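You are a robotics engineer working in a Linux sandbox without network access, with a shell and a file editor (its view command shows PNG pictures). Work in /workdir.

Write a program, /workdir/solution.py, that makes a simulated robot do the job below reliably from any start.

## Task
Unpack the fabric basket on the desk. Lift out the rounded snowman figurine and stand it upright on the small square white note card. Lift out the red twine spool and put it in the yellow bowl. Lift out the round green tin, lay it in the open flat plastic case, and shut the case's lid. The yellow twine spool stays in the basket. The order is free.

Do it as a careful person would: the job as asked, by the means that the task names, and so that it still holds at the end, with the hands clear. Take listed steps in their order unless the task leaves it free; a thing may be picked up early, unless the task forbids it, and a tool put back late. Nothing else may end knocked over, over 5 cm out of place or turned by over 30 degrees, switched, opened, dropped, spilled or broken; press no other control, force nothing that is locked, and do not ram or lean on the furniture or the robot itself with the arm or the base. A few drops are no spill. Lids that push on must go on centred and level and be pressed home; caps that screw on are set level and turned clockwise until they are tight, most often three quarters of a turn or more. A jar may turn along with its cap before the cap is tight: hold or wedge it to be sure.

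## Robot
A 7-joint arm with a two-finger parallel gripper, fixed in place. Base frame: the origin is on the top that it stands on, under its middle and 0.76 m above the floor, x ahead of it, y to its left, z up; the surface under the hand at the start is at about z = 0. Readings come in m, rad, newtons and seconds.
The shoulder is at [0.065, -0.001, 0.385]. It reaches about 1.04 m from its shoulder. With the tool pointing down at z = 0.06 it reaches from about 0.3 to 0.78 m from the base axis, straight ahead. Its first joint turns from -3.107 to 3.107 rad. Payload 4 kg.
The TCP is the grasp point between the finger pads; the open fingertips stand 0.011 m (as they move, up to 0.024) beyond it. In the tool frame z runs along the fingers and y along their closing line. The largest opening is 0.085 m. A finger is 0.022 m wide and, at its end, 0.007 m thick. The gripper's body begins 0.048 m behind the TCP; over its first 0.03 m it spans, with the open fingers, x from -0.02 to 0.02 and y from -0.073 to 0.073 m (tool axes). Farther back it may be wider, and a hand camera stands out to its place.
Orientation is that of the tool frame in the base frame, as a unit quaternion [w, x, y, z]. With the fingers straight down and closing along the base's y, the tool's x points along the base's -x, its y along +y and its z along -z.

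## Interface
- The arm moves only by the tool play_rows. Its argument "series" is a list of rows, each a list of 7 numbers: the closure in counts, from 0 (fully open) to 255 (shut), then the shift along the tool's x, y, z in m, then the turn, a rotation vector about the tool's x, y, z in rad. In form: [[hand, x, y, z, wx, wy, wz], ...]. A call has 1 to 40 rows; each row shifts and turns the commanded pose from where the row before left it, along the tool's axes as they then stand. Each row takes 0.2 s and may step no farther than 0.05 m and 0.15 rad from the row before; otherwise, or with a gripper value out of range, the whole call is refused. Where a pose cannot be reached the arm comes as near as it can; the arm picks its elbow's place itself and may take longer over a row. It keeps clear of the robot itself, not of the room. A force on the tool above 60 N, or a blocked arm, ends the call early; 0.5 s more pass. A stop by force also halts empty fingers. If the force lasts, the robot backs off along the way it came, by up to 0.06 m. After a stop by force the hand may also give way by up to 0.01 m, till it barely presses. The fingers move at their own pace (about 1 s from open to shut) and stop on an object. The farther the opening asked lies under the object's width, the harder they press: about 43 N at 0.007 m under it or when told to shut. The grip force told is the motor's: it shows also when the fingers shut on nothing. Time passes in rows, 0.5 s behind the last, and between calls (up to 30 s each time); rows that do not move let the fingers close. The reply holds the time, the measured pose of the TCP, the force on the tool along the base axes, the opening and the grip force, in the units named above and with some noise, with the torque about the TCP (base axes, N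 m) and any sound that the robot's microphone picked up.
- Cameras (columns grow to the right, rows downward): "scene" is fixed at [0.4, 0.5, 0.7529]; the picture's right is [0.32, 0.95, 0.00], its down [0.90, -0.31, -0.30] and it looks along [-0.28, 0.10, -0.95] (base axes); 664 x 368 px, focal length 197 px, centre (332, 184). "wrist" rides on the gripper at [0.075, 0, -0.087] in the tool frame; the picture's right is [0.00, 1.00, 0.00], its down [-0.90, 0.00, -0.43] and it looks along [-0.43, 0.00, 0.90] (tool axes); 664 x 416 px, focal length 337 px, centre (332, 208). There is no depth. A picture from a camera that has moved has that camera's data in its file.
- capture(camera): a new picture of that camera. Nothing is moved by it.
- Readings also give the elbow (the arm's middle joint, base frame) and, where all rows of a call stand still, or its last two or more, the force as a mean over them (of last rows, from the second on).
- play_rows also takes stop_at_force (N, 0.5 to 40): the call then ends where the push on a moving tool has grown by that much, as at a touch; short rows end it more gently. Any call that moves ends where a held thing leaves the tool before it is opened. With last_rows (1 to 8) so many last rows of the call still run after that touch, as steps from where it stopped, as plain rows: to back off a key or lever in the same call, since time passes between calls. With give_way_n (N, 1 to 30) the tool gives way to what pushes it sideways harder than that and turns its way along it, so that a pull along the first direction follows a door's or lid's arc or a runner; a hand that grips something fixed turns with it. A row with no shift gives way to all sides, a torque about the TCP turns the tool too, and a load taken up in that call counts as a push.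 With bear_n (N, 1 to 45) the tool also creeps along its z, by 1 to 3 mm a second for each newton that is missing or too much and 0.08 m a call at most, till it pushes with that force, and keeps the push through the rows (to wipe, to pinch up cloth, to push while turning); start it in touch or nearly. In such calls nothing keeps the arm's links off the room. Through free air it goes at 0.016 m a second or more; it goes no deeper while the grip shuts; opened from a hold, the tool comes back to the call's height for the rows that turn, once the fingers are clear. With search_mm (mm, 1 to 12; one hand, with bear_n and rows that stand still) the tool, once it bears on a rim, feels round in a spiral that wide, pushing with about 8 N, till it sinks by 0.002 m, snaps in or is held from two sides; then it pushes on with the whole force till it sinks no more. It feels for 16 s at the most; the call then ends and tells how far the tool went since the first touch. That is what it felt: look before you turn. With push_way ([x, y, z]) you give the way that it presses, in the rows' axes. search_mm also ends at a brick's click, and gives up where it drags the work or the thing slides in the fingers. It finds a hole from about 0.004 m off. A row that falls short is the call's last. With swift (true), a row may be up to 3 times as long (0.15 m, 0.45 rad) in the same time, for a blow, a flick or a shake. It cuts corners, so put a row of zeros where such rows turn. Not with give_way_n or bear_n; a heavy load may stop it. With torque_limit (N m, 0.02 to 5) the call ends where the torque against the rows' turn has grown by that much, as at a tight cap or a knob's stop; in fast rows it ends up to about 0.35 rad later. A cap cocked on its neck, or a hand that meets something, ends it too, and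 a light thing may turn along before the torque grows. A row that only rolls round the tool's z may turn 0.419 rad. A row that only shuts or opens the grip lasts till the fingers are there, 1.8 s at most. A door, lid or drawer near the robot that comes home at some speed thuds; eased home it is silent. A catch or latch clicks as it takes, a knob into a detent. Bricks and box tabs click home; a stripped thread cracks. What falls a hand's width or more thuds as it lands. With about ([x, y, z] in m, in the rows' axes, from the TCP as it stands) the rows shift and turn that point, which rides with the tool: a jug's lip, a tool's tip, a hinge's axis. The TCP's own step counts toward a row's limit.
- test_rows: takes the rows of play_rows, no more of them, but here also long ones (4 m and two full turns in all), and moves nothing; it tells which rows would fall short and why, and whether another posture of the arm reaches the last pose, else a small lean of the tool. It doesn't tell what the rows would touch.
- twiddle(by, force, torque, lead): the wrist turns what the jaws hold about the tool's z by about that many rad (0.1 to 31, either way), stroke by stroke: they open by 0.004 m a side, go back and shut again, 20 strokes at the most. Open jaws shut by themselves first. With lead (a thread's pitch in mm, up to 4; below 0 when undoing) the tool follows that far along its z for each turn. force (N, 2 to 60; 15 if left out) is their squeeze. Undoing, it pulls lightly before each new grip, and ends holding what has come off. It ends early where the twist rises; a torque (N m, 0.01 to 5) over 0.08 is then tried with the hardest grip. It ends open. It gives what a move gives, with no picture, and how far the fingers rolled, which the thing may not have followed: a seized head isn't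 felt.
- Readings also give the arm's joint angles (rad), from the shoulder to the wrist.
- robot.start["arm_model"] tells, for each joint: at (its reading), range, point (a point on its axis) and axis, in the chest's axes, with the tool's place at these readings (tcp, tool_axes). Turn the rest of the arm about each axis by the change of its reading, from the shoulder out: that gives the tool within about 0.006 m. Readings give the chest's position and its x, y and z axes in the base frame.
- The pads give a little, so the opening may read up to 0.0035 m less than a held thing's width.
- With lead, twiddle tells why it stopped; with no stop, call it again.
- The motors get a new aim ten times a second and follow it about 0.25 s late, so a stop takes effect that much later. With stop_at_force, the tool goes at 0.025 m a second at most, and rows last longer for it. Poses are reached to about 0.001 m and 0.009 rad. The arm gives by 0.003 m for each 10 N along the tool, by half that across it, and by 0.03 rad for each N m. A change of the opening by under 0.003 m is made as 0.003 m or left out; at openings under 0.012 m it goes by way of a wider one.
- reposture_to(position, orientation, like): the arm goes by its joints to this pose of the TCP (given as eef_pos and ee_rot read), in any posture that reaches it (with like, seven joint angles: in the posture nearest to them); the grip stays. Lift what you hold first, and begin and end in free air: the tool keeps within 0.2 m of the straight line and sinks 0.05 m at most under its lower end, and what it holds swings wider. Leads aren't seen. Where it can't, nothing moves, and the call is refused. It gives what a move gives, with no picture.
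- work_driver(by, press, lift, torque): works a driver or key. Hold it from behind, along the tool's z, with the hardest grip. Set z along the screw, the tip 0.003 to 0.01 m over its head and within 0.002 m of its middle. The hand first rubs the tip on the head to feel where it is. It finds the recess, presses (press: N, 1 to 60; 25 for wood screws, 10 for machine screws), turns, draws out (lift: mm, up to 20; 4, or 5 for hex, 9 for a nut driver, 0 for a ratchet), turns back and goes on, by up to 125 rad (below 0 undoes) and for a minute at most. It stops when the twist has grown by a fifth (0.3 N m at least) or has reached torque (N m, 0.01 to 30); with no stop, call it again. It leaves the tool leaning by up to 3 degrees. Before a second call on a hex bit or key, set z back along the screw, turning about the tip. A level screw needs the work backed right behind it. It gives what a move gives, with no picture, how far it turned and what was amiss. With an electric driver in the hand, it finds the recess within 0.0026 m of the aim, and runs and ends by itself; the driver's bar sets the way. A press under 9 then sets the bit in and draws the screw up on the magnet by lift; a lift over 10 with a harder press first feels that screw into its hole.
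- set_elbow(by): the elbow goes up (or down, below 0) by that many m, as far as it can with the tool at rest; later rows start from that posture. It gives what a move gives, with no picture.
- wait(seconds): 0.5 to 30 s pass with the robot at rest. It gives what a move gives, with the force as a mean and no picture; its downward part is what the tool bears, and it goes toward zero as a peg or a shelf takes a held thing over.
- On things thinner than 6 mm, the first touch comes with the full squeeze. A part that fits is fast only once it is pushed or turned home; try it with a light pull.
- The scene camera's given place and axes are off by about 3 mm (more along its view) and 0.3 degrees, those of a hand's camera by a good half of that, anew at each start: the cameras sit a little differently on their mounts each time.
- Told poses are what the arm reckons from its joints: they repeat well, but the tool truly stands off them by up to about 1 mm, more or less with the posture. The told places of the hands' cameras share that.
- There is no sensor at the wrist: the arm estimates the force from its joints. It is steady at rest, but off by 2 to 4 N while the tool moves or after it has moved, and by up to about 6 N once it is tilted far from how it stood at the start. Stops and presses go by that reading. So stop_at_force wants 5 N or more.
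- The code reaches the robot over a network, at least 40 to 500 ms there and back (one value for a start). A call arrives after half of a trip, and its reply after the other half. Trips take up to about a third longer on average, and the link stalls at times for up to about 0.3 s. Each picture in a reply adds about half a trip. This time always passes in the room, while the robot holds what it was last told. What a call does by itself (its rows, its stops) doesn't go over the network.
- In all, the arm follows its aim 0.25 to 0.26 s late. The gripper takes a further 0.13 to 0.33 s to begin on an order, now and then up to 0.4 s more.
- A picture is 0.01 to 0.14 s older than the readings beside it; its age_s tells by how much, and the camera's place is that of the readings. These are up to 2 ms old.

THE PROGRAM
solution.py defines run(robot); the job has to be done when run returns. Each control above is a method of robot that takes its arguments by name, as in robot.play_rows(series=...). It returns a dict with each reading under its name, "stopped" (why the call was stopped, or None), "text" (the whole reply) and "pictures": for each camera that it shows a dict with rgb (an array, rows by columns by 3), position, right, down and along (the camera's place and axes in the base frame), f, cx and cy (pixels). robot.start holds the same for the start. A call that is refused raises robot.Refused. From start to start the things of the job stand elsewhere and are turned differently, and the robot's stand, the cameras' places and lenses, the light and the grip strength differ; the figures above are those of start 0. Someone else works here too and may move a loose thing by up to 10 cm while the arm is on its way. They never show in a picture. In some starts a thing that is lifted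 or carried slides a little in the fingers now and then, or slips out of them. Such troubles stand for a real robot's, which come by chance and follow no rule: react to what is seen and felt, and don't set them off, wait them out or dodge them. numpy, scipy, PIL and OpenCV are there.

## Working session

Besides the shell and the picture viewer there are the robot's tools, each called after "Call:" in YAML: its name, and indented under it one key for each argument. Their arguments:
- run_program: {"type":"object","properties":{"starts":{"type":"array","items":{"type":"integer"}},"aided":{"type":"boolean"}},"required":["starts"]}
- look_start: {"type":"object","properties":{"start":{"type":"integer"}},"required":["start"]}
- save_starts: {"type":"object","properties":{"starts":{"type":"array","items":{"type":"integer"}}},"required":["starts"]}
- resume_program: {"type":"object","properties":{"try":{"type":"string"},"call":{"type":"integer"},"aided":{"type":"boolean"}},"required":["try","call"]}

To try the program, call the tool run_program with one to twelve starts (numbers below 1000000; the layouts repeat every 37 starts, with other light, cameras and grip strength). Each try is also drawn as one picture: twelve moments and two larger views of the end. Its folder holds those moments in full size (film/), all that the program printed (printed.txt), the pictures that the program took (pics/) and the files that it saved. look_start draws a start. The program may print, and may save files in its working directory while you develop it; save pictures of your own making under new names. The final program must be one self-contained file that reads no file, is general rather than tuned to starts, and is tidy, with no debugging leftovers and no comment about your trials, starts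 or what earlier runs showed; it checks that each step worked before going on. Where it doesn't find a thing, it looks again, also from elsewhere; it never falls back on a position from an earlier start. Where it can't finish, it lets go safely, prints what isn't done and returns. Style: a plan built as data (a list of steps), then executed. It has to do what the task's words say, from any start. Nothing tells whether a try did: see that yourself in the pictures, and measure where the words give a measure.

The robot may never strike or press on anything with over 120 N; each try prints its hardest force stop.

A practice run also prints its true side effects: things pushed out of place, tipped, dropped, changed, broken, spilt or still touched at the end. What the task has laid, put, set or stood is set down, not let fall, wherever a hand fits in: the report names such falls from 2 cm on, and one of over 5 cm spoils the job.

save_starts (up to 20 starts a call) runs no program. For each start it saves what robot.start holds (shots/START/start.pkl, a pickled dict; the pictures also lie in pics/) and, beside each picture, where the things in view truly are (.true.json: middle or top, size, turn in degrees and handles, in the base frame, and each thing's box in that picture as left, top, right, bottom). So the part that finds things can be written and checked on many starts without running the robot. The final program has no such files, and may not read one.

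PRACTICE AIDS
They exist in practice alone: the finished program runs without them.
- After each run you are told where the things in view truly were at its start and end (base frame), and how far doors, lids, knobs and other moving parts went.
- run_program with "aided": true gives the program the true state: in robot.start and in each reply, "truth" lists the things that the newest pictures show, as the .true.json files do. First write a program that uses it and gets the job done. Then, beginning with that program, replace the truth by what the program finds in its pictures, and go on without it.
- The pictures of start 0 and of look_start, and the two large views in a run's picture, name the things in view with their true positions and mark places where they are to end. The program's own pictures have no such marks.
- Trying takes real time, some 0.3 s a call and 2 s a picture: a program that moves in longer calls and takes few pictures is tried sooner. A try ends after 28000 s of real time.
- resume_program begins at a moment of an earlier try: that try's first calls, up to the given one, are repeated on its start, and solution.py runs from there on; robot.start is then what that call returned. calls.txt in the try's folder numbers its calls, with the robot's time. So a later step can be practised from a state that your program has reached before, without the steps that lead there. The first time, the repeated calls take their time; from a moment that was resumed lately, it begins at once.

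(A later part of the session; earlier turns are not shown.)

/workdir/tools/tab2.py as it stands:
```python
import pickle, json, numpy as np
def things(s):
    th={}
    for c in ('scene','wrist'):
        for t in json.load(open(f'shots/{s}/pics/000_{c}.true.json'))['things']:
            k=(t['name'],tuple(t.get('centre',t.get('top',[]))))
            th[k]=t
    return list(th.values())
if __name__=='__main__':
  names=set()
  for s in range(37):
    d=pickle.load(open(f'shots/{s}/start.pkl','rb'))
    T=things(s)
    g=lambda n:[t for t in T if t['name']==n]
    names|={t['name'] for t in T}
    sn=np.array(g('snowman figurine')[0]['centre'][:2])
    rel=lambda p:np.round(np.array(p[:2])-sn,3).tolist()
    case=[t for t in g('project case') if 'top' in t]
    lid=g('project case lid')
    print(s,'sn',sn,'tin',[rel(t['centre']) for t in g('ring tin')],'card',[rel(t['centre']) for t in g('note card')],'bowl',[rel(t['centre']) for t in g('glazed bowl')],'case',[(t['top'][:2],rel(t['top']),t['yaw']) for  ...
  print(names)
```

View /workdir/view/m_wrist_0.jpg

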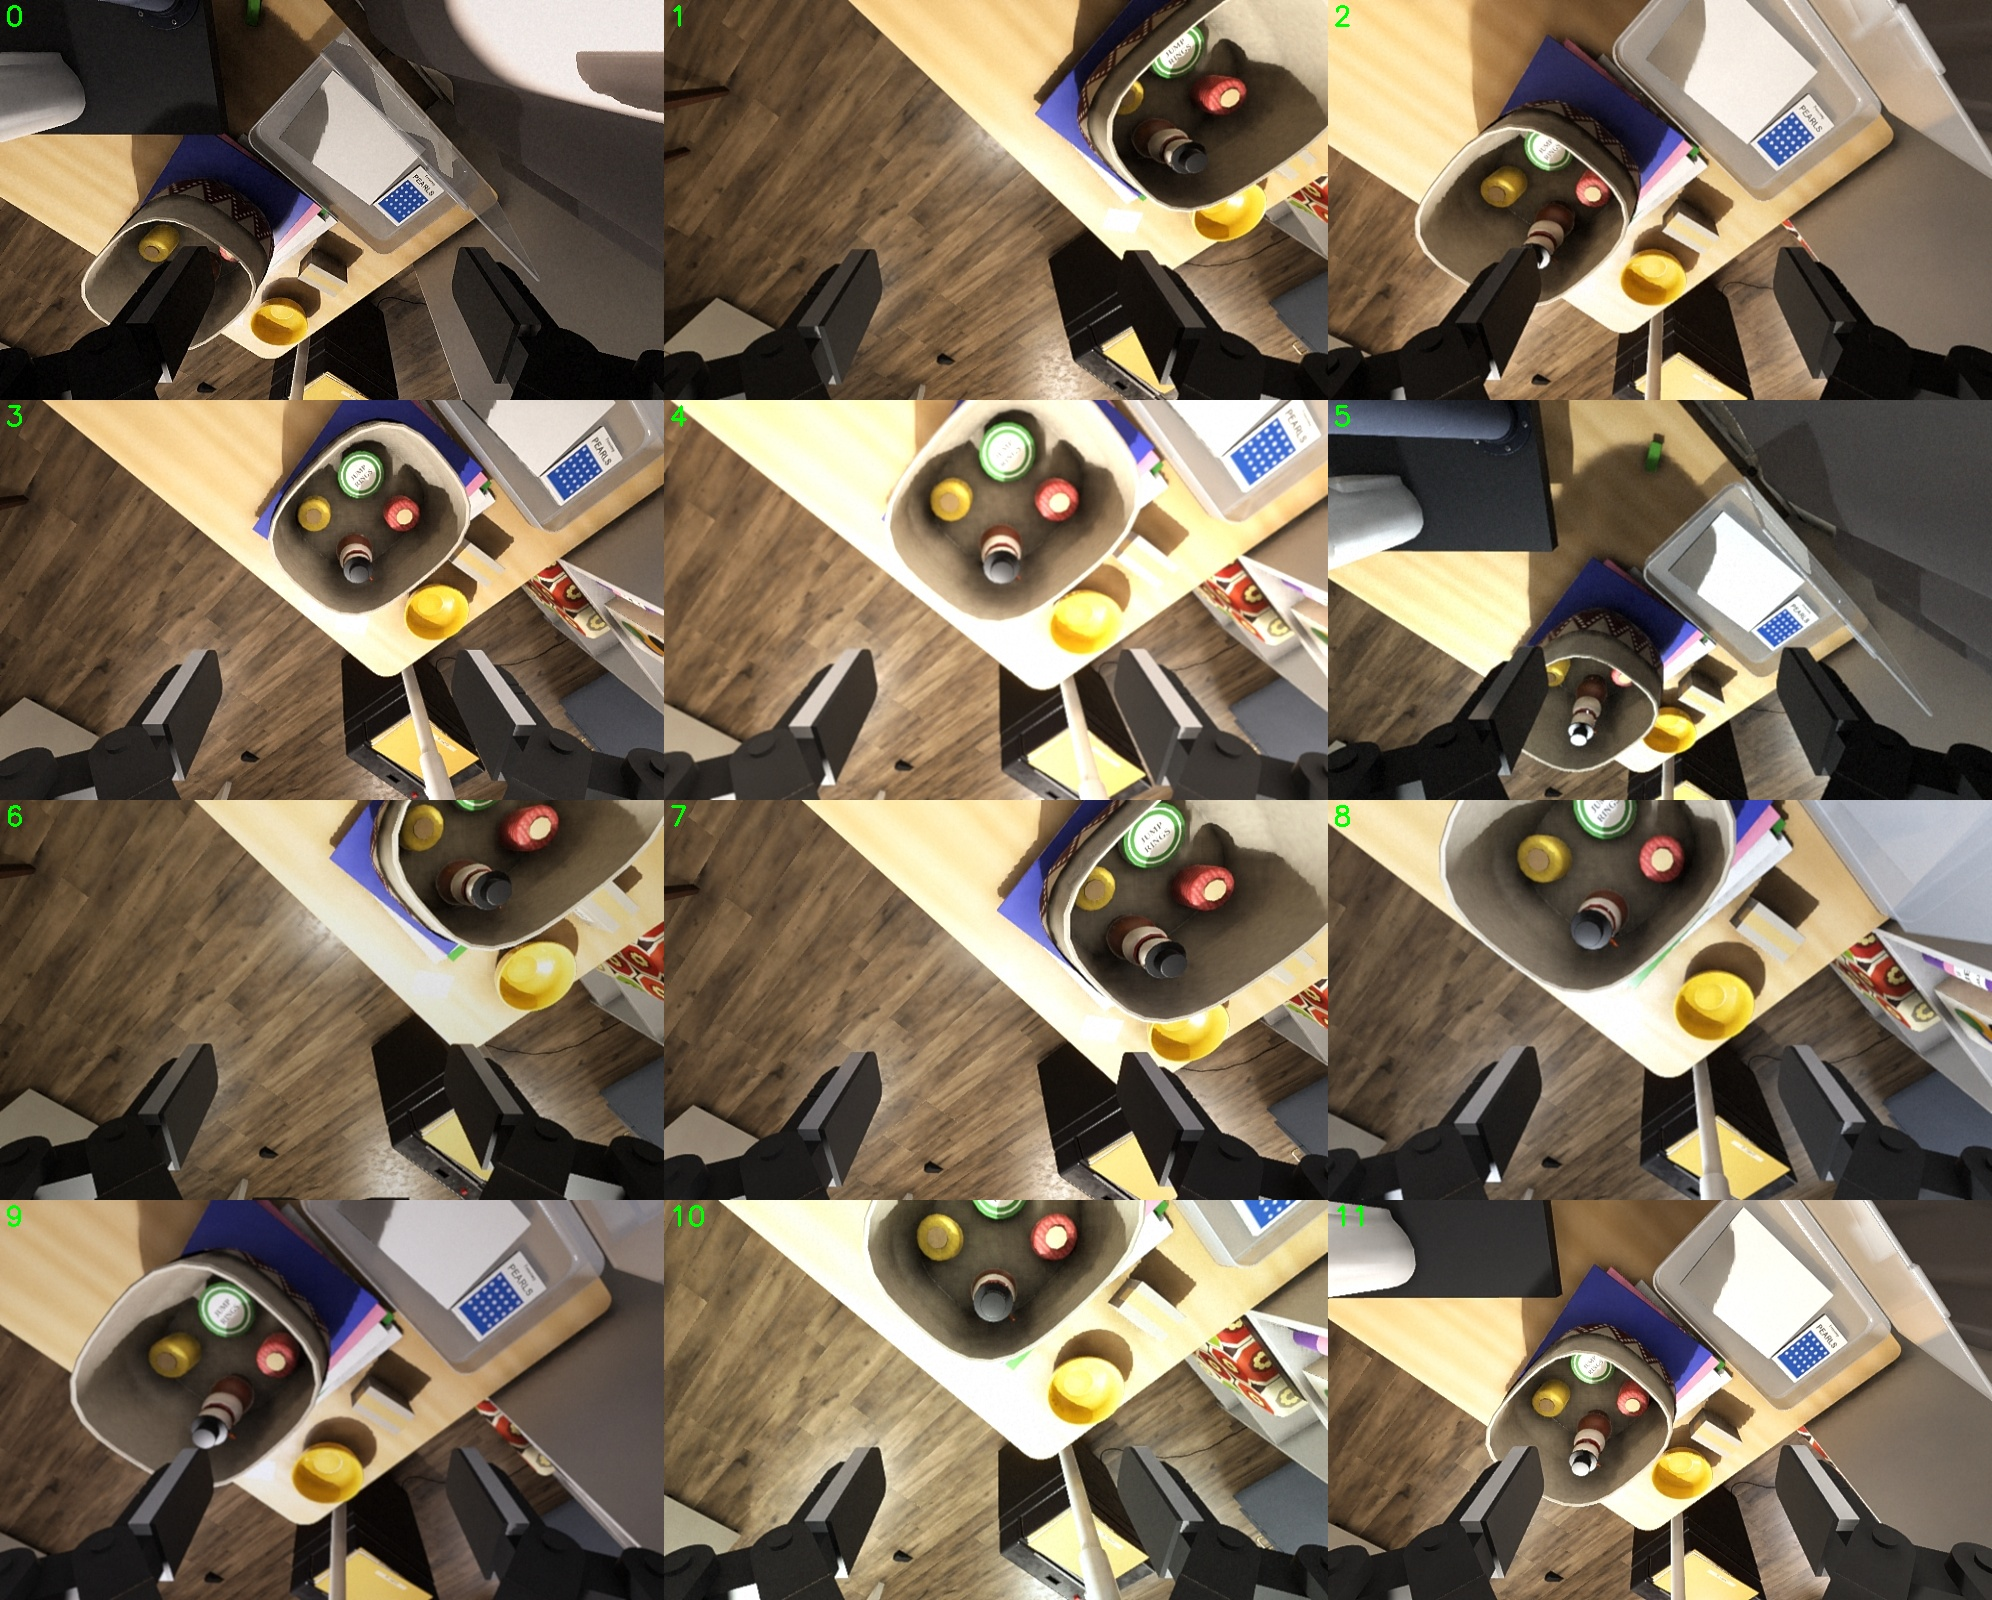

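View /workdir/view/m_scene_0.jpg

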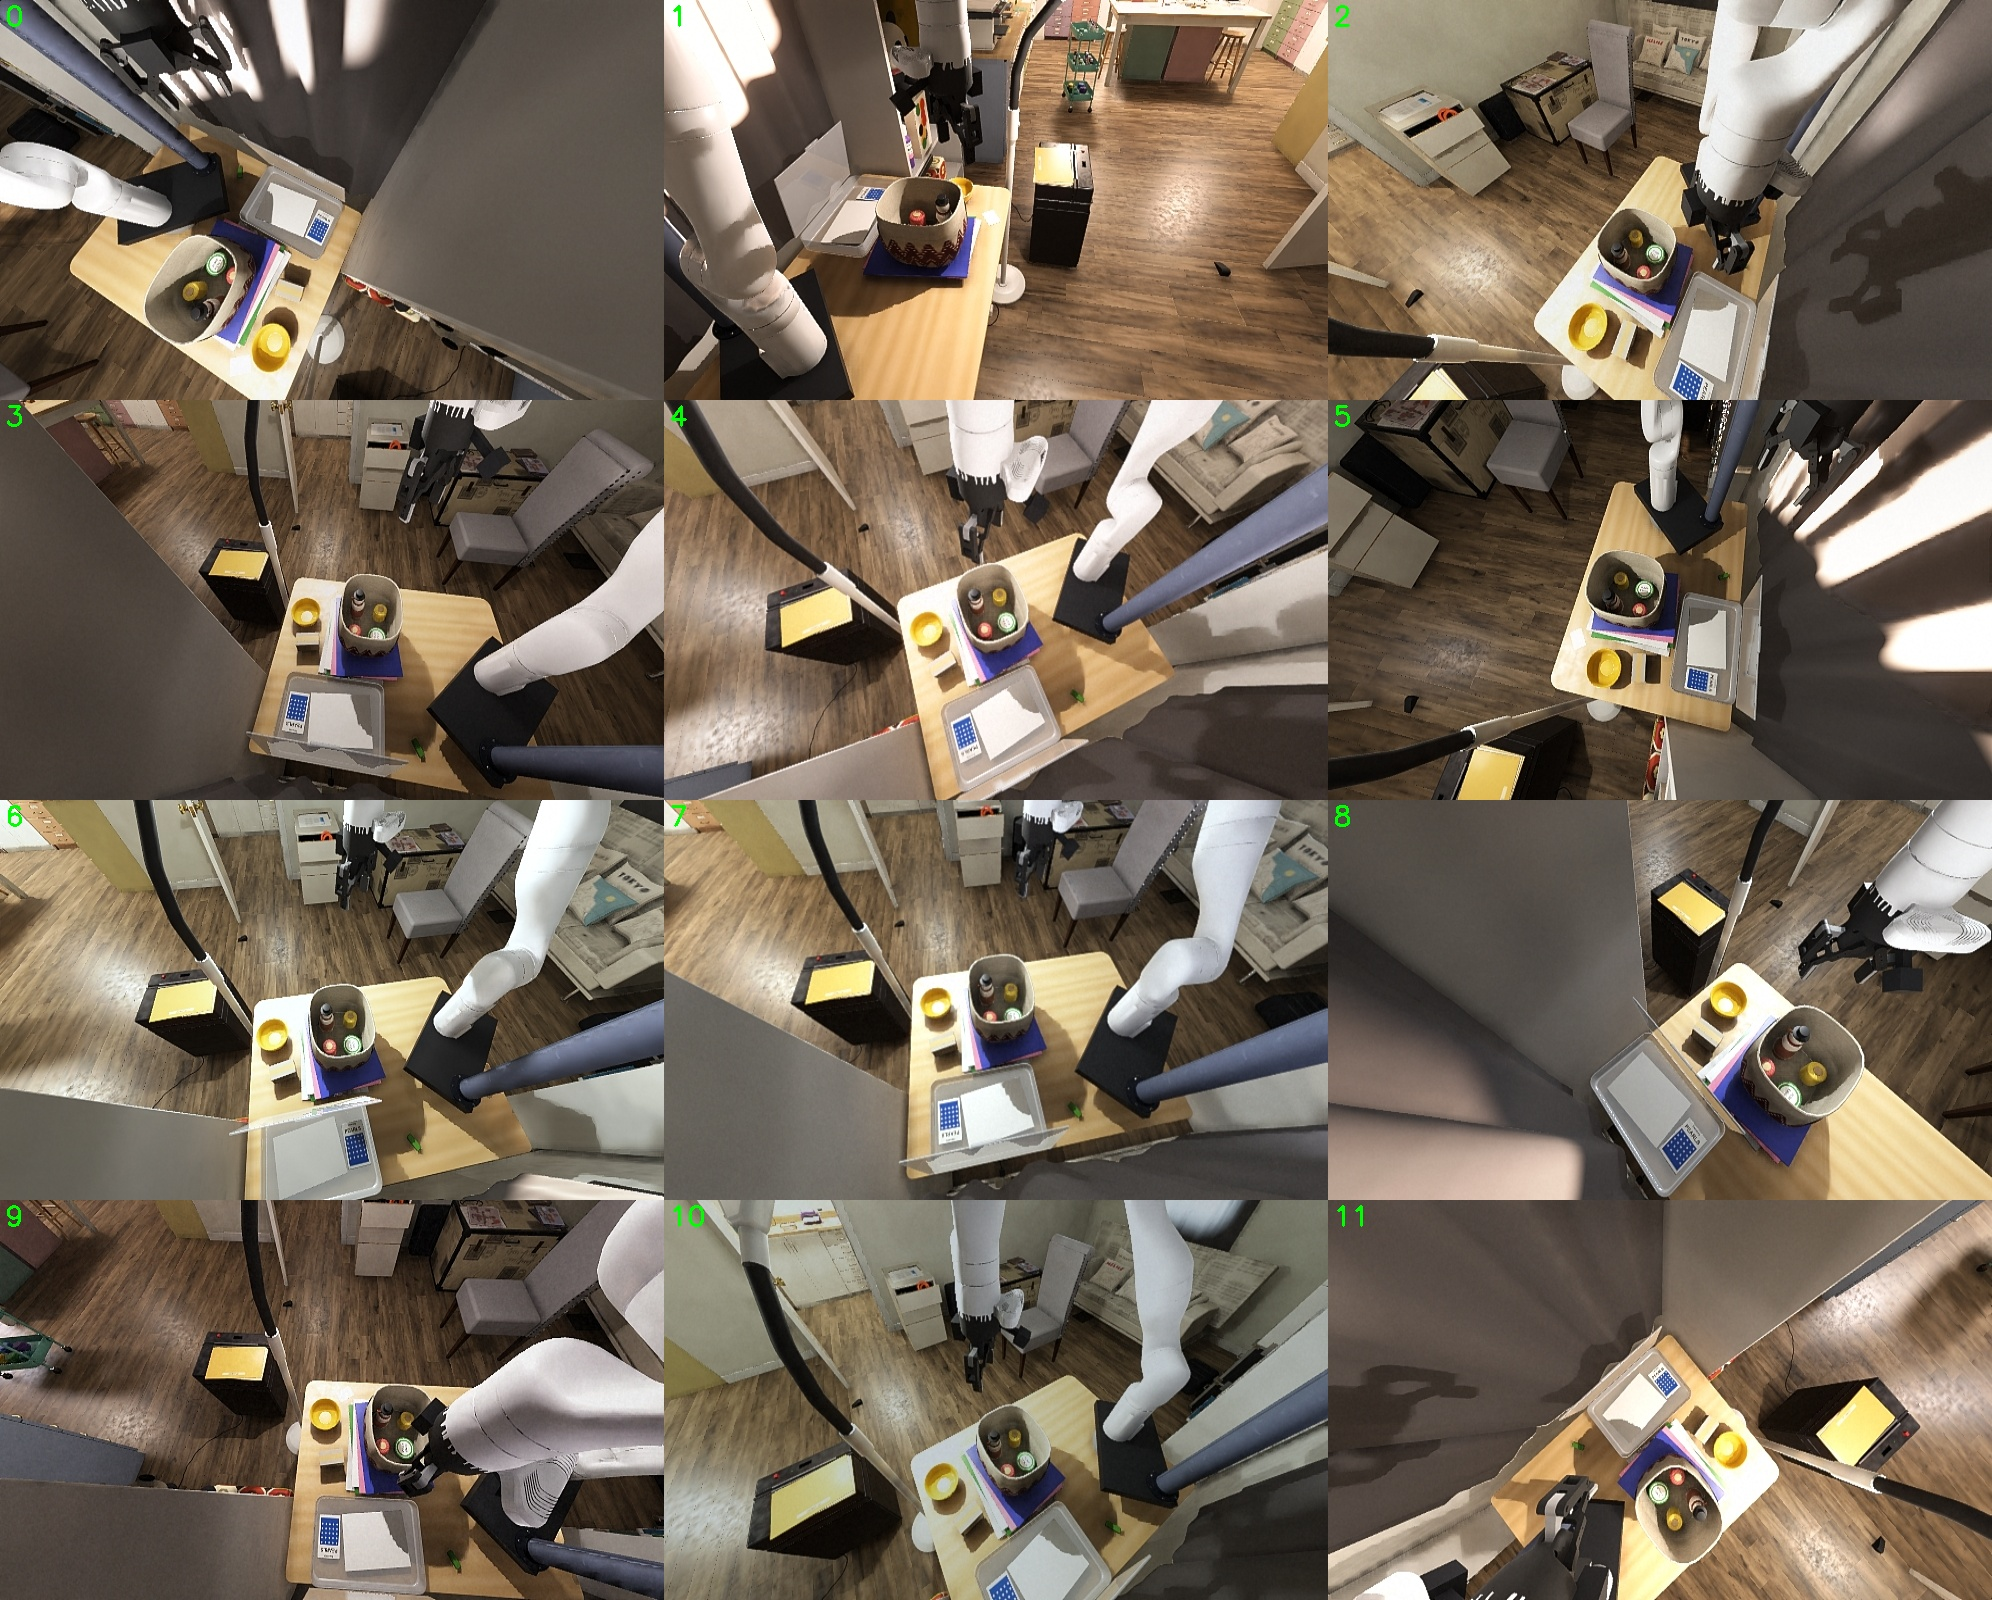

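View /workdir/view/m_wrist_1.jpg

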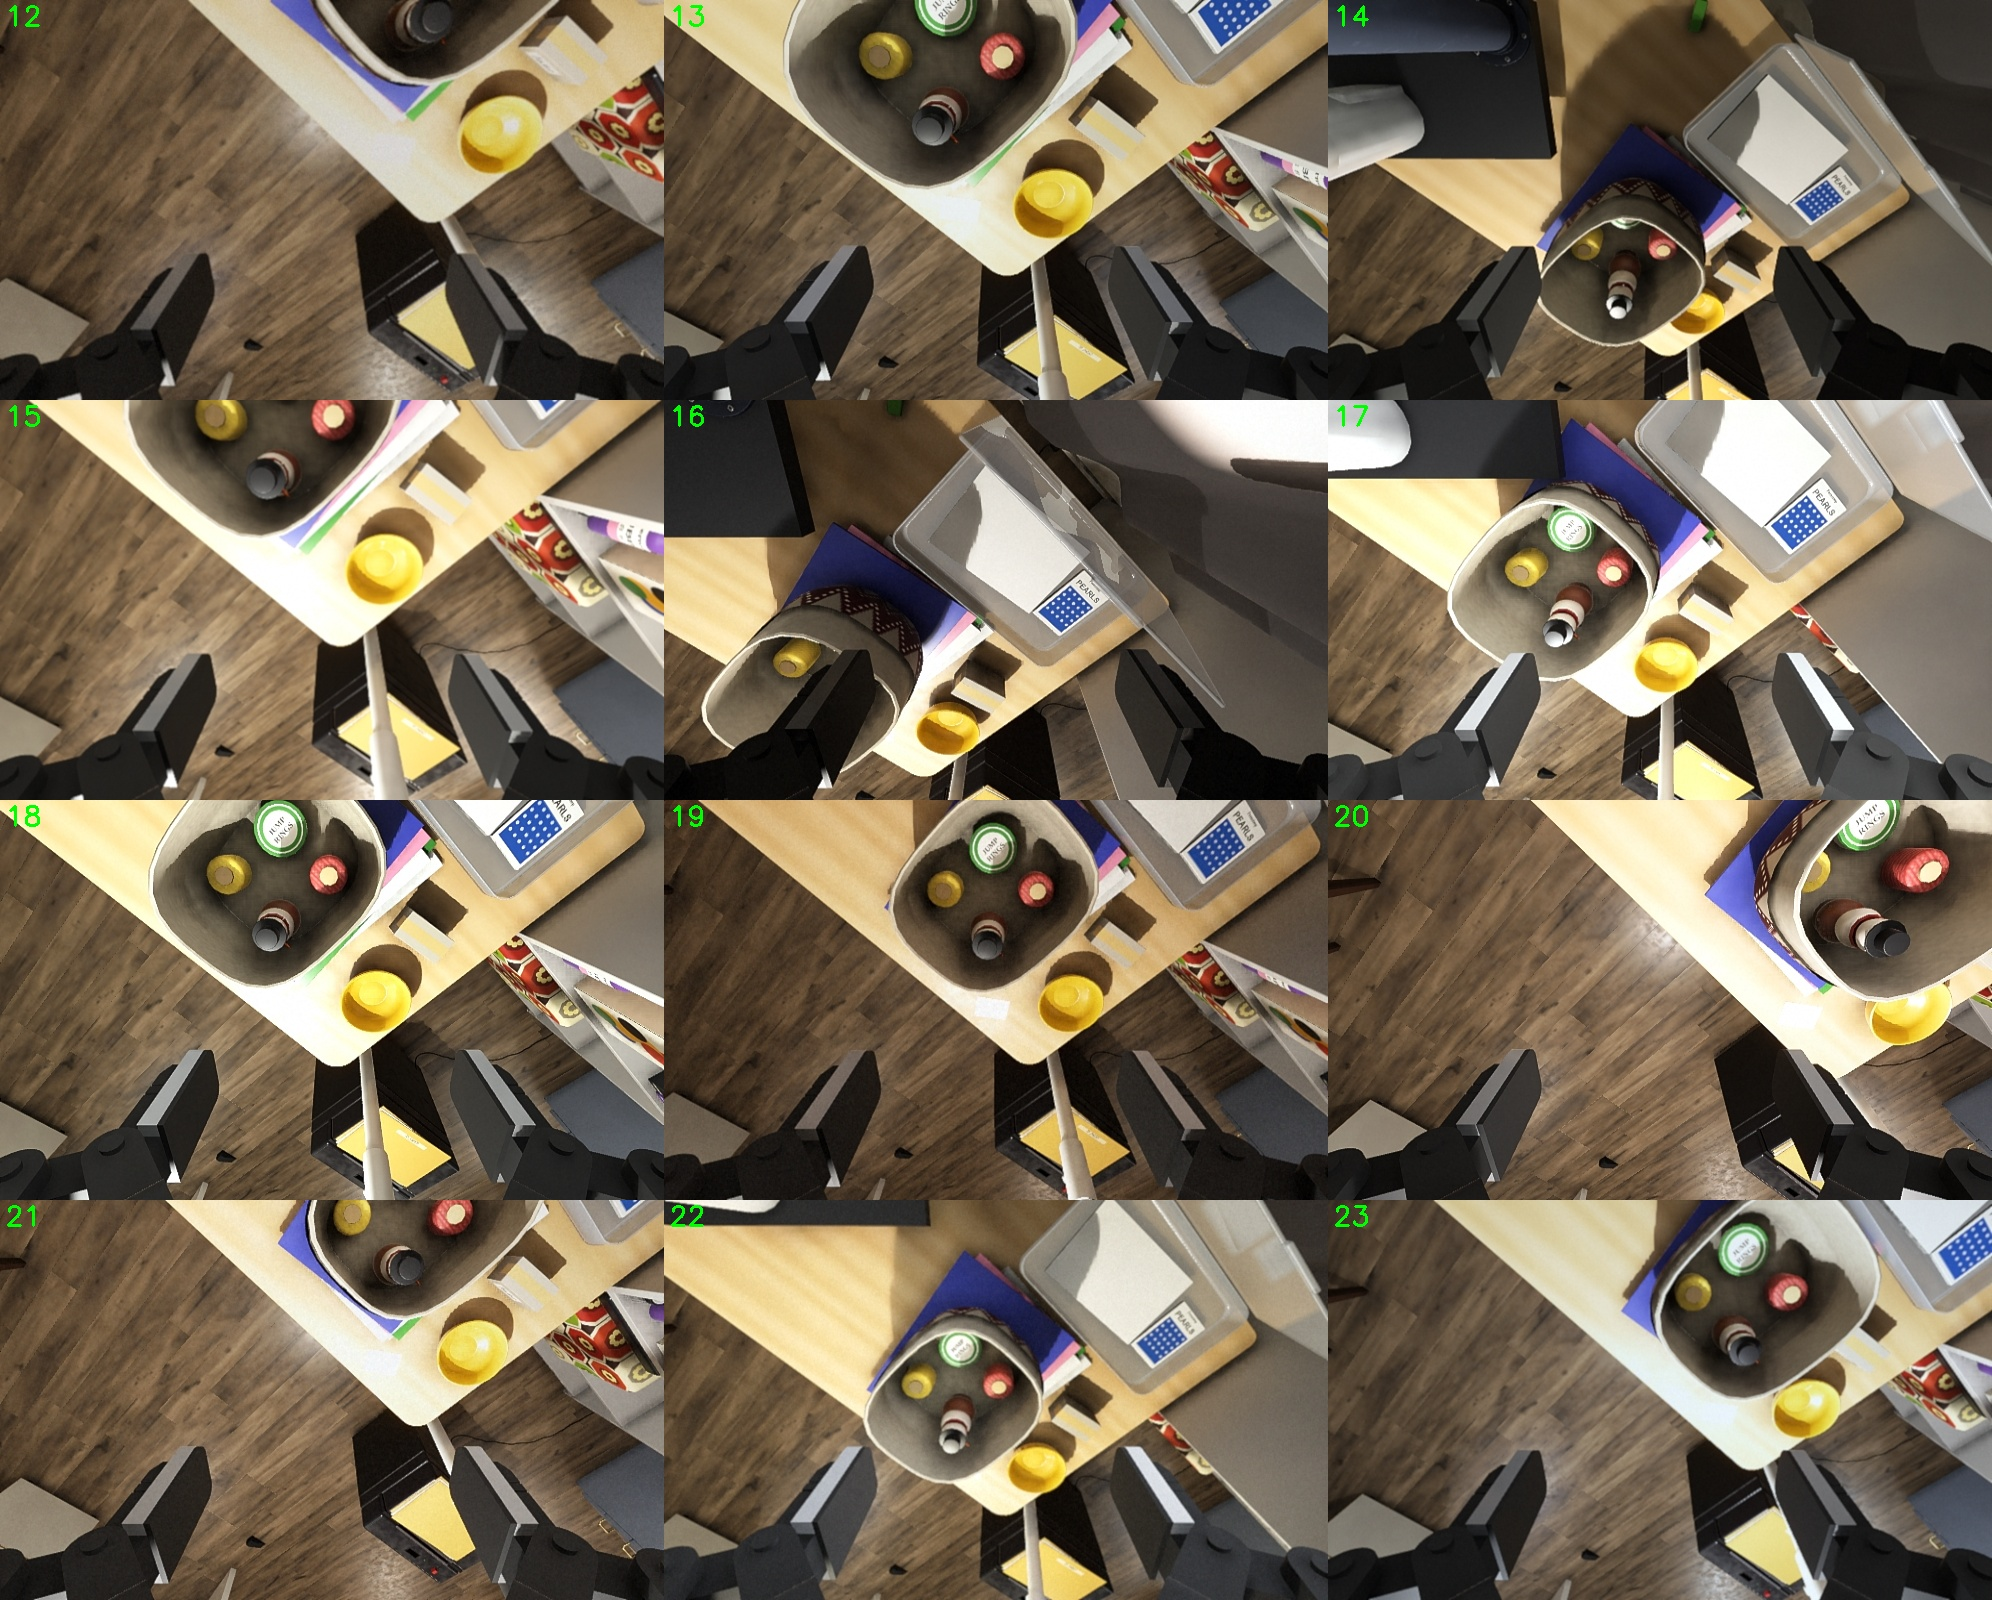

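View /workdir/view/m_wrist_2.jpg

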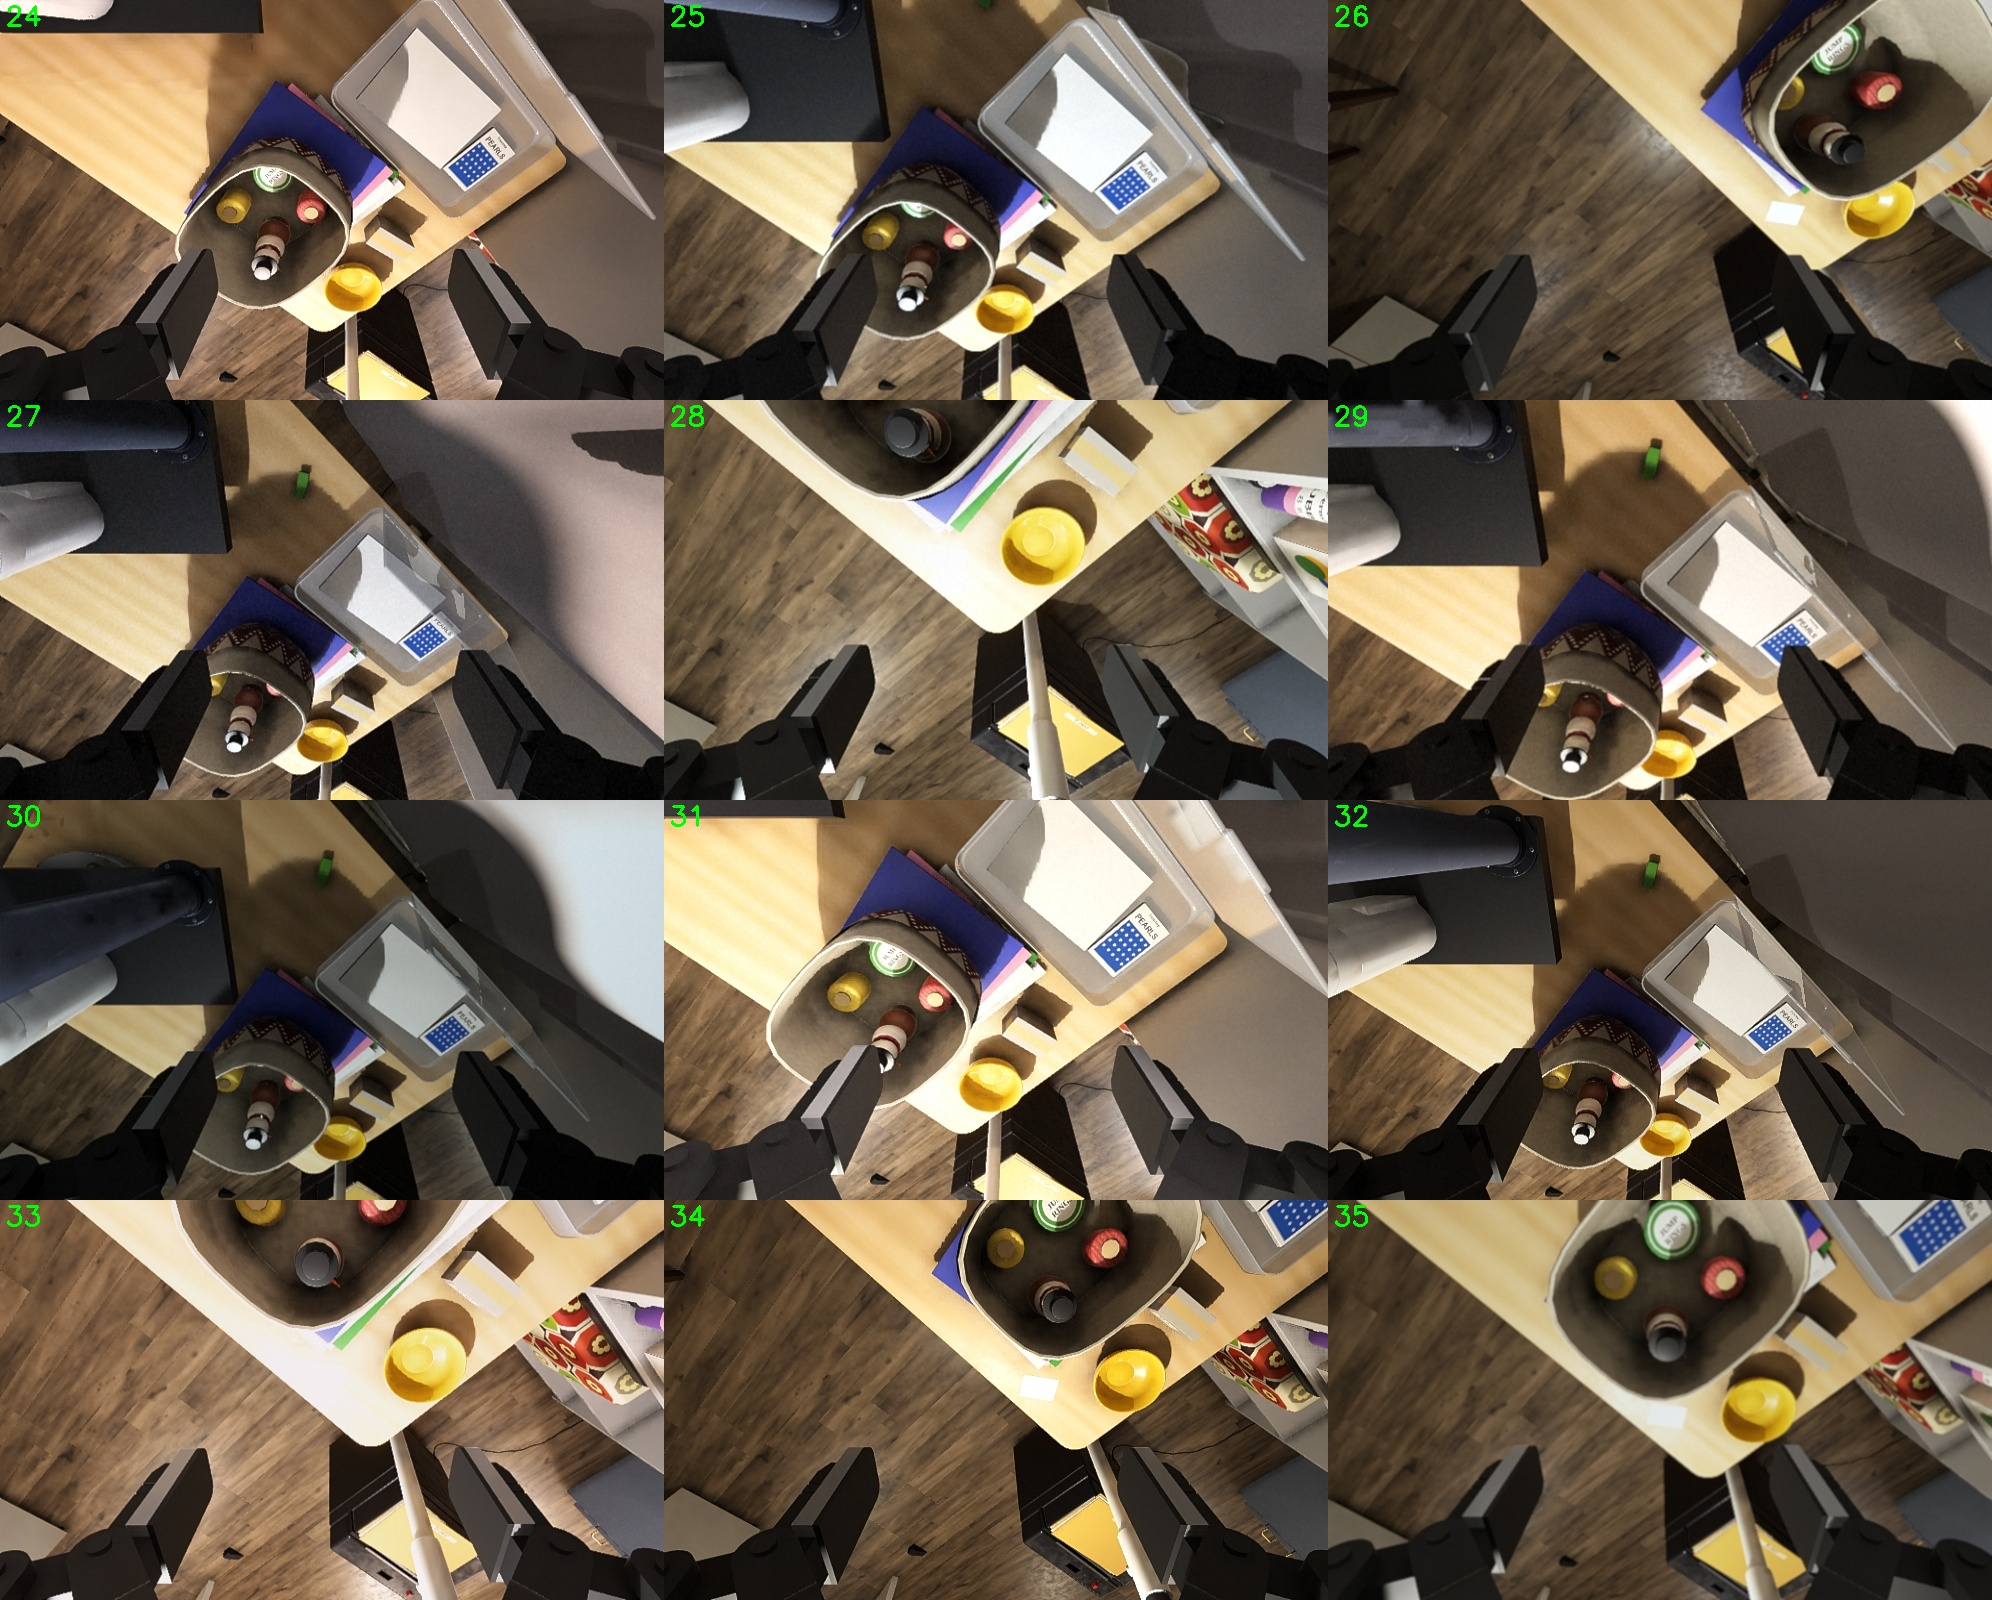

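```bash
cd /workdir; python3 - <<'E'
import sys; sys.path.insert(0,'tools')
from tab2 import *
seen={}
for s in range(37):
    T=things(s)
    sn=np.array([t for t in T if t['name']=='snowman figurine'][0]['centre'][:2])
    for t in T:
        if t['name'] in ('desk window sash','floor lamp power button','eraser','grey curtain','floor lamp neck','paper pad','tab box') :
            if seen.get(t['name'],0)<2 or (s in (6,8) and t['name']=='grey curtain'):
                seen[t['name']]=seen.get(t['name'],0)+1
                print(s,sn,t)
    d=pickle.load(open(f'shots/{s}/start.pkl','rb'))
for s in range(37):
    d=pickle.load(open(f'shots/{s}/start.pkl','rb'))
    p=d['pictures']
    print(s,p['scene']['position'],p['scene']['f'],p['wrist']['f'],d['joint angles'])
E
```

```text
0 [0.389 0.134] {'name': 'grey curtain', 'centre': [0.041, 0.513, 0.672], 'corners': [[-0.183, 0.315, 0.041], [-0.177, 0.312, 0.214], [0.237, 0.723, 0.037], [0.235, 0.725, 0.124]], 'top_z': 1.305, 'own_corners': [[-0.183, 0.315, 0.041], [0.237, 0.723, 0.037], [0.192, 0.699, 1.305], [-0.144, 0.363, 1.305]], 'lies_open': 0.03, 'box': [359, 0, 664, 287]}
2 [0.46  0.205] {'name': 'grey curtain', 'centre': [0.112, 0.584, 0.672], 'corners': [[-0.113, 0.385, 0.041], [-0.106, 0.383, 0.214], [0.308, 0.794, 0.037], [0.306, 0.796, 0.124]], 'top_z': 1.305, 'own_corners': [[-0.113, 0.385, 0.041], [0.308, 0.794, 0.037], [0.262, 0.77, 1.305], [-0.074, 0.434, 1.305]], 'lies_open': 0.03, 'box': [530, 0, 664, 137]}
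2 [0.46  0.205] {'name': 'paper pad', 'centre': [0.228, 0.472, 0.01], 'size': [0.2, 0.14, 0.012], 'yaw': 51.0, 'tilt': 0, 'foot_top_z': [0.004, 0.016], 'box': [318, 0, 490, 150]}
8 [0.495 0.17 ] {'name': 'tab box', 'centre': [0.527, 0.385, 0.028], 'size': [0.085, 0.045, 0.055], 'yaw': 55.0, 'tilt': 0, 'foot_top_z': [0.0, 0.055], 'box': [401, 101, 478, 170]}
8 [0.495 0.17 ] {'name': 'floor lamp neck', 'centre': [0.901, 0.282, 0.45], 'handles': [[0.925, 0.242, 0.56]], 'moves': 'turns', 'axis': [0.0, 0.0, 1.0], 'pivot': [0.88, 0.315, 0.27], 'now': -0.0, 'shut_open': [-100.0, 0.0]}
9 [0.46  0.205] {'name': 'tab box', 'centre': [0.491, 0.421, 0.028], 'size': [0.085, 0.045, 0.055], 'yaw': 55.0, 'tilt': 0, 'foot_top_z': [0.0, 0.055], 'box': [350, 181, 415, 245]}
10 [0.495 0.17 ] {'name': 'floor lamp neck', 'centre': [0.901, 0.282, 0.45], 'handles': [[0.925, 0.242, 0.56]], 'moves': 'turns', 'axis': [0.0, 0.0, 1.0], 'pivot': [0.88, 0.315, 0.27], 'now': -0.0, 'shut_open': [-100.0, 0.0]}
16 [0.389 0.205] {'name': 'paper pad', 'centre': [0.158, 0.472, 0.01], 'size': [0.2, 0.14, 0.012], 'yaw': 51.0, 'tilt': 0, 'foot_top_z': [0.004, 0.016], 'box': [264, 67, 424, 222]}
27 [0.46  0.205] {'name': 'desk window sash', 'centre': [-0.148, 0.516, 0.442], 'handles': [[-0.117, 0.484, 0.215]], 'moves': 'slides', 'axis': [0.0, 0.0, 1.0], 'now': -0.0, 'shut_open': [0.0, 0.384]}
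29 [0.424 0.24 ] {'name': 'eraser', 'centre': [-0.007, 0.361, 0.005], 'size': [0.045, 0.018, 0.01], 'yaw': 165.0, 'tilt': 0, 'foot_top_z': [0.0, 0.01], 'box': [314, 47, 333, 83]}
33 [0.424 0.24 ] {'name': 'floor lamp power button', 'centre': [0.824, 0.371, 0.225], 'handles': [[0.826, 0.369, 0.225]], 'moves': 'slides', 'axis': [-0.71, 0.71, 0.0], 'now': -0.0, 'shut_open': [0.0, 0.002], 'box': [416, 398, 422, 411]}
0 [0.4    0.5    0.7529] 197.3 337.3 [1.447, 0.133, -0.084, 1.501, 0.012, 1.51, 1.613]
1 [ 0.22   -0.5     0.7529] 303.5 337.3 [0.532, 0.211, 0.885, 1.494, -0.164, 1.511, -2.791]
2 [0.4    0.5    0.7529] 197.3 337.3 [1.009, 0.278, -0.037, 1.424, 0.009, 1.44, 2.096]
3 [0.22  0.5   0.753] 200.4 337.3 [-0.251, 0.216, -0.805, 1.33, 0.157, 1.658, 2.615]
4 [0.22   0.5    0.7529] 197.3 337.3 [0.675, 0.182, -0.117, 1.559, 0.023, 1.403, 2.346]
5 [0.4    0.5    0.7529] 197.3 337.3 [1.314, 0.155, -0.332, 1.456, 0.051, 1.539, 1.499]
6 [0.22   0.5    0.7534] 197.3 337.3 [-0.586, 0.401, -1.131, 1.463, 0.361, 1.501, 2.608]
7 [0.22  0.5   0.753] 213.3 337.3 [-0.859, 0.586, -1.417, 1.566, 0.585, 1.491, 2.562]
8 [0.22   0.5    0.7535] 250.4 337.3 [0.169, 0.501, -0.572, 1.267, 0.265, 1.447, 2.426]
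9 [0.4    0.5    0.7529] 197.3 337.3 [0.817, 0.33, -0.103, 1.463, 0.035, 1.351, 2.22]
10 [0.4   0.5   0.753] 197.3 337.3 [-0.056, 0.525, -0.759, 1.203, 0.353, 1.545, 2.499]
11 [0.22   0.5    0.7529] 197.3 337.3 [1.361, 0.11, -0.012, 1.501, 0.002, 1.531, 1.766]
12 [0.4    0.5    0.7529] 197.3 337.3 [-0.539, 0.372, -1.04, 1.477, 0.319, 1.475, 2.639]
13 [0.4    0.5    0.7529] 248.9 337.3 [-0.073, 0.459, -0.993, 1.463, 0.384, 1.426, 2.215]
14 [0.22   0.5    0.7529] 197.3 337.3 [1.26, 0.171, -0.445, 1.426, 0.073, 1.56, 1.442]
15 [ 0.4    -0.5     0.7529] 242.2 337.3 [0.061, 0.504, -0.665, 1.161, 0.302, 1.573, 2.48]
16 [0.4   0.5   0.753] 231.1 337.3 [1.546, 0.342, 0.068, 1.389, -0.023, 1.412, 1.662]
17 [0.4    0.5    0.7529] 217.2 337.3 [1.272, 0.101, -0.014, 1.553, 0.002, 1.487, 1.848]
18 [0.4   0.5   0.753] 197.3 337.3 [0.77, 0.237, 0.038, 1.372, -0.009, 1.531, 2.41]
19 [0.22   0.5    0.7529] 197.3 337.3 [0.817, 0.208, 0.026, 1.272, -0.005, 1.662, 2.349]
20 [0.4    0.5    0.7529] 197.3 337.3 [-2.313, -0.618, -1.513, 1.587, -0.618, 1.588, -2.344]
21 [0.05   0.5    0.7529] 197.3 337.3 [-0.18, 0.204, -0.754, 1.335, 0.14, 1.655, 2.59]
22 [0.4    0.5    0.7529] 197.3 337.3 [1.124, 0.072, 0.04, 1.445, -0.003, 1.625, 2.056]
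23 [0.22  0.5   0.753] 197.3 337.3 [0.333, 0.028, -0.211, 1.555, 0.005, 1.559, 2.597]
24 [0.22  0.5   0.753] 202.6 337.3 [1.114, 0.075, 0.0, 1.473, 0.0, 1.593, 2.028]
25 [0.22  0.5   0.753] 197.3 337.3 [1.426, 0.136, -0.126, 1.496, 0.016, 1.51, 1.588]
26 [0.4   0.5   0.753] 197.3 337.3 [1.915, -0.555, 1.187, 1.606, 0.52, 1.74, 2.449]
27 [0.05   0.5    0.7529] 267.3 337.3 [1.087, 0.199, -0.689, 1.346, 0.127, 1.641, 1.384]
28 [ 0.4   -0.5    0.753] 217.1 337.3 [0.665, 0.454, -0.058, 1.218, 0.026, 1.47, 2.423]
29 [0.4   0.5   0.753] 197.3 337.3 [1.576, 0.154, -0.049, 1.583, 0.007, 1.403, 1.517]
30 [0.4   0.5   0.753] 197.3 337.3 [1.08, 0.33, -1.093, 1.349, 0.293, 1.634, 1.011]
31 [0.4    0.5    0.7529] 197.3 337.3 [1.335, 0.29, 0.227, 1.384, -0.065, 1.477, 2.032]
32 [0.05   0.5    0.7529] 197.3 337.3 [1.026, 0.232, -0.853, 1.33, 0.178, 1.651, 1.29]
33 [0.22   0.5    0.7529] 205.3 337.3 [0.304, 0.473, -0.405, 1.227, 0.18, 1.478, 2.459]
34 [0.4    0.5    0.7529] 197.3 337.3 [-0.211, 0.328, -0.915, 1.323, 0.258, 1.611, 2.475]
35 [0.22  0.5   0.753] 197.3 337.3 [0.272, 0.267, -0.435, 1.48, 0.112, 1.421, 2.433]
36 [0.4    0.5    0.7529] 197.3 337.3 [1.337, 0.293, 0.171, 1.388, -0.051, 1.463, 1.974]
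```

```bash
cd /workdir; mkdir -p dev; cat > dev/xlib.py <<'E'
import numpy as np, pickle, json
from scipy.spatial.transform import Rotation as Rot

def quat_R(q): return Rot.from_quat([q[1],q[2],q[3],q[0]]).as_matrix()
def R_quat(R):
    q=Rot.from_matrix(R).as_quat(); return [float(q[3]),float(q[0]),float(q[1]),float(q[2])]
def tool_R(yaw,pitch=0.0,roll=0.0):
    c,s=np.cos(yaw),np.sin(yaw)
    R=np.array([[c,s,0],[s,-c,0],[0,0,-1.0]])
    return R@Rot.from_rotvec([0,pitch,0]).as_matrix()@Rot.from_rotvec([roll,0,0]).as_matrix()
CAM=np.array([0.075,0,-0.087]); TILT=np.arctan2(0.43,0.9026)
def look_pose(cam,yaw,lean=0.0):
    R=tool_R(yaw,TILT-lean)
    return np.array(cam)-R@CAM,R
class X:
    def __init__(s,robot):
        s.r=robot; s.last=robot.start; s.hand=0; s.log=[]; s.truth={}; s.note(robot.start,'start')
    def note(s,rep,tag):
        s.last=rep
        for t in rep.get('truth',[]) if isinstance(rep.get('truth',[]),list) else rep['truth'].get('things',[]):
            s.truth.setdefault(t['name'],[])
        s.log.append((tag,{k:v for k,v in rep.items()}))
        print(len(s.log)-1,tag,'t',rep.get('time_s'),rep.get('eef_pos'),'F',rep.get('wrist_force'),'w',rep.get('grip_width'),rep.get('grip_force'),'q',rep.get('joint angles'),'stop',rep.get('stopped'),list(rep.get('pictures',{})))
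        return rep
    def pose(s): return np.array(s.last['eef_pos']),quat_R(s.last['ee_rot'])
    def rows(s,way,step=0.04,turn=0.14):
        p,R=s.pose(); out=[]
        for p1,R1 in way:
            p1=np.array(p1,float)
            rv=Rot.from_matrix(R.T@R1).as_rotvec()
            n=max(1,int(np.ceil(max(np.linalg.norm(p1-p)/step,np.linalg.norm(rv)/turn))))
            d=(p1-p)/n; dR=Rot.from_rotvec(rv/n).as_matrix()
            for i in range(n):
                out.append([s.hand]+(R.T@d).tolist()+(rv/n).tolist()); R=R@dR
            p=p1
        return out
    def go(s,*way,tag='go',step=0.04,turn=0.14,**kw):
        rows=s.rows(way,step,turn)
        for i in range(0,len(rows),40):
            rep=s.note(s.r.play_rows(series=rows[i:i+40],**kw),tag)
            if rep['stopped']: break
        return rep
    def grip(s,h,tag='grip'):
        s.hand=h
        return s.note(s.r.play_rows(series=[[h,0,0,0,0,0,0]]*2),tag)
    def cap(s,c,tag='cap'):
        rep=s.r.capture(camera=c); s.log.append((tag,rep)); print(len(s.log)-1,tag,c,list(rep)); return rep
    def save(s): pickle.dump(s.log,open('log.pkl','wb'))
def find(truth,name,key='centre'):
    return [t for t in truth if t['name']==name and key in t]
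E
cat > dev/e1.py <<'E'
def run(robot):
    x=X(robot)
    print(type(robot.start['truth']))
    T=robot.start['truth']
    sn=np.array(find(T,'snowman figurine')[0]['centre']); b=np.array([sn[0]-0.064,sn[1]+0.007,0])
    D=np.radians
    try:
        r=x.go(look_pose(b+[0,0,0.55],D(135)),tag='top'); print(r['text'])
        x.go(look_pose(b+[0,0,0.42],D(135)),tag='top2')
        x.cap('scene')
        x.go(look_pose(b+[0,0,0.42],D(45)),tag='top3')
        x.cap('scene')
        x.go(look_pose(b+[0,0,0.42],D(-45)),tag='top4')
        x.cap('scene')
        card=np.array([sn[0]+0.18,sn[1]+0.004,0])
        x.go(look_pose(card+[0,-0.12,0.36],D(-90),D(20)),tag='card1')
        x.go(look_pose(card+[0.0,0,0.30],D(0),D(0)),tag='card2')
        x.go(look_pose(card+[0.06,0,0.22],D(0),D(20)),tag='card3')
        x.go(look_pose(card+[0.06,0,0.40],D(0),D(20)),tag='up')
        x.go(look_pose(b+[0,0.1,0.5],D(-45),D(20)),tag='case1')
        x.go(look_pose(b+[-0.1,0.22,0.5],D(-45),D(10)),tag='case2')
        x.cap('scene')
    finally:
        x.save()
E
cat dev/xlib.py dev/e1.py > solution.py
```

```text
(no output)
```

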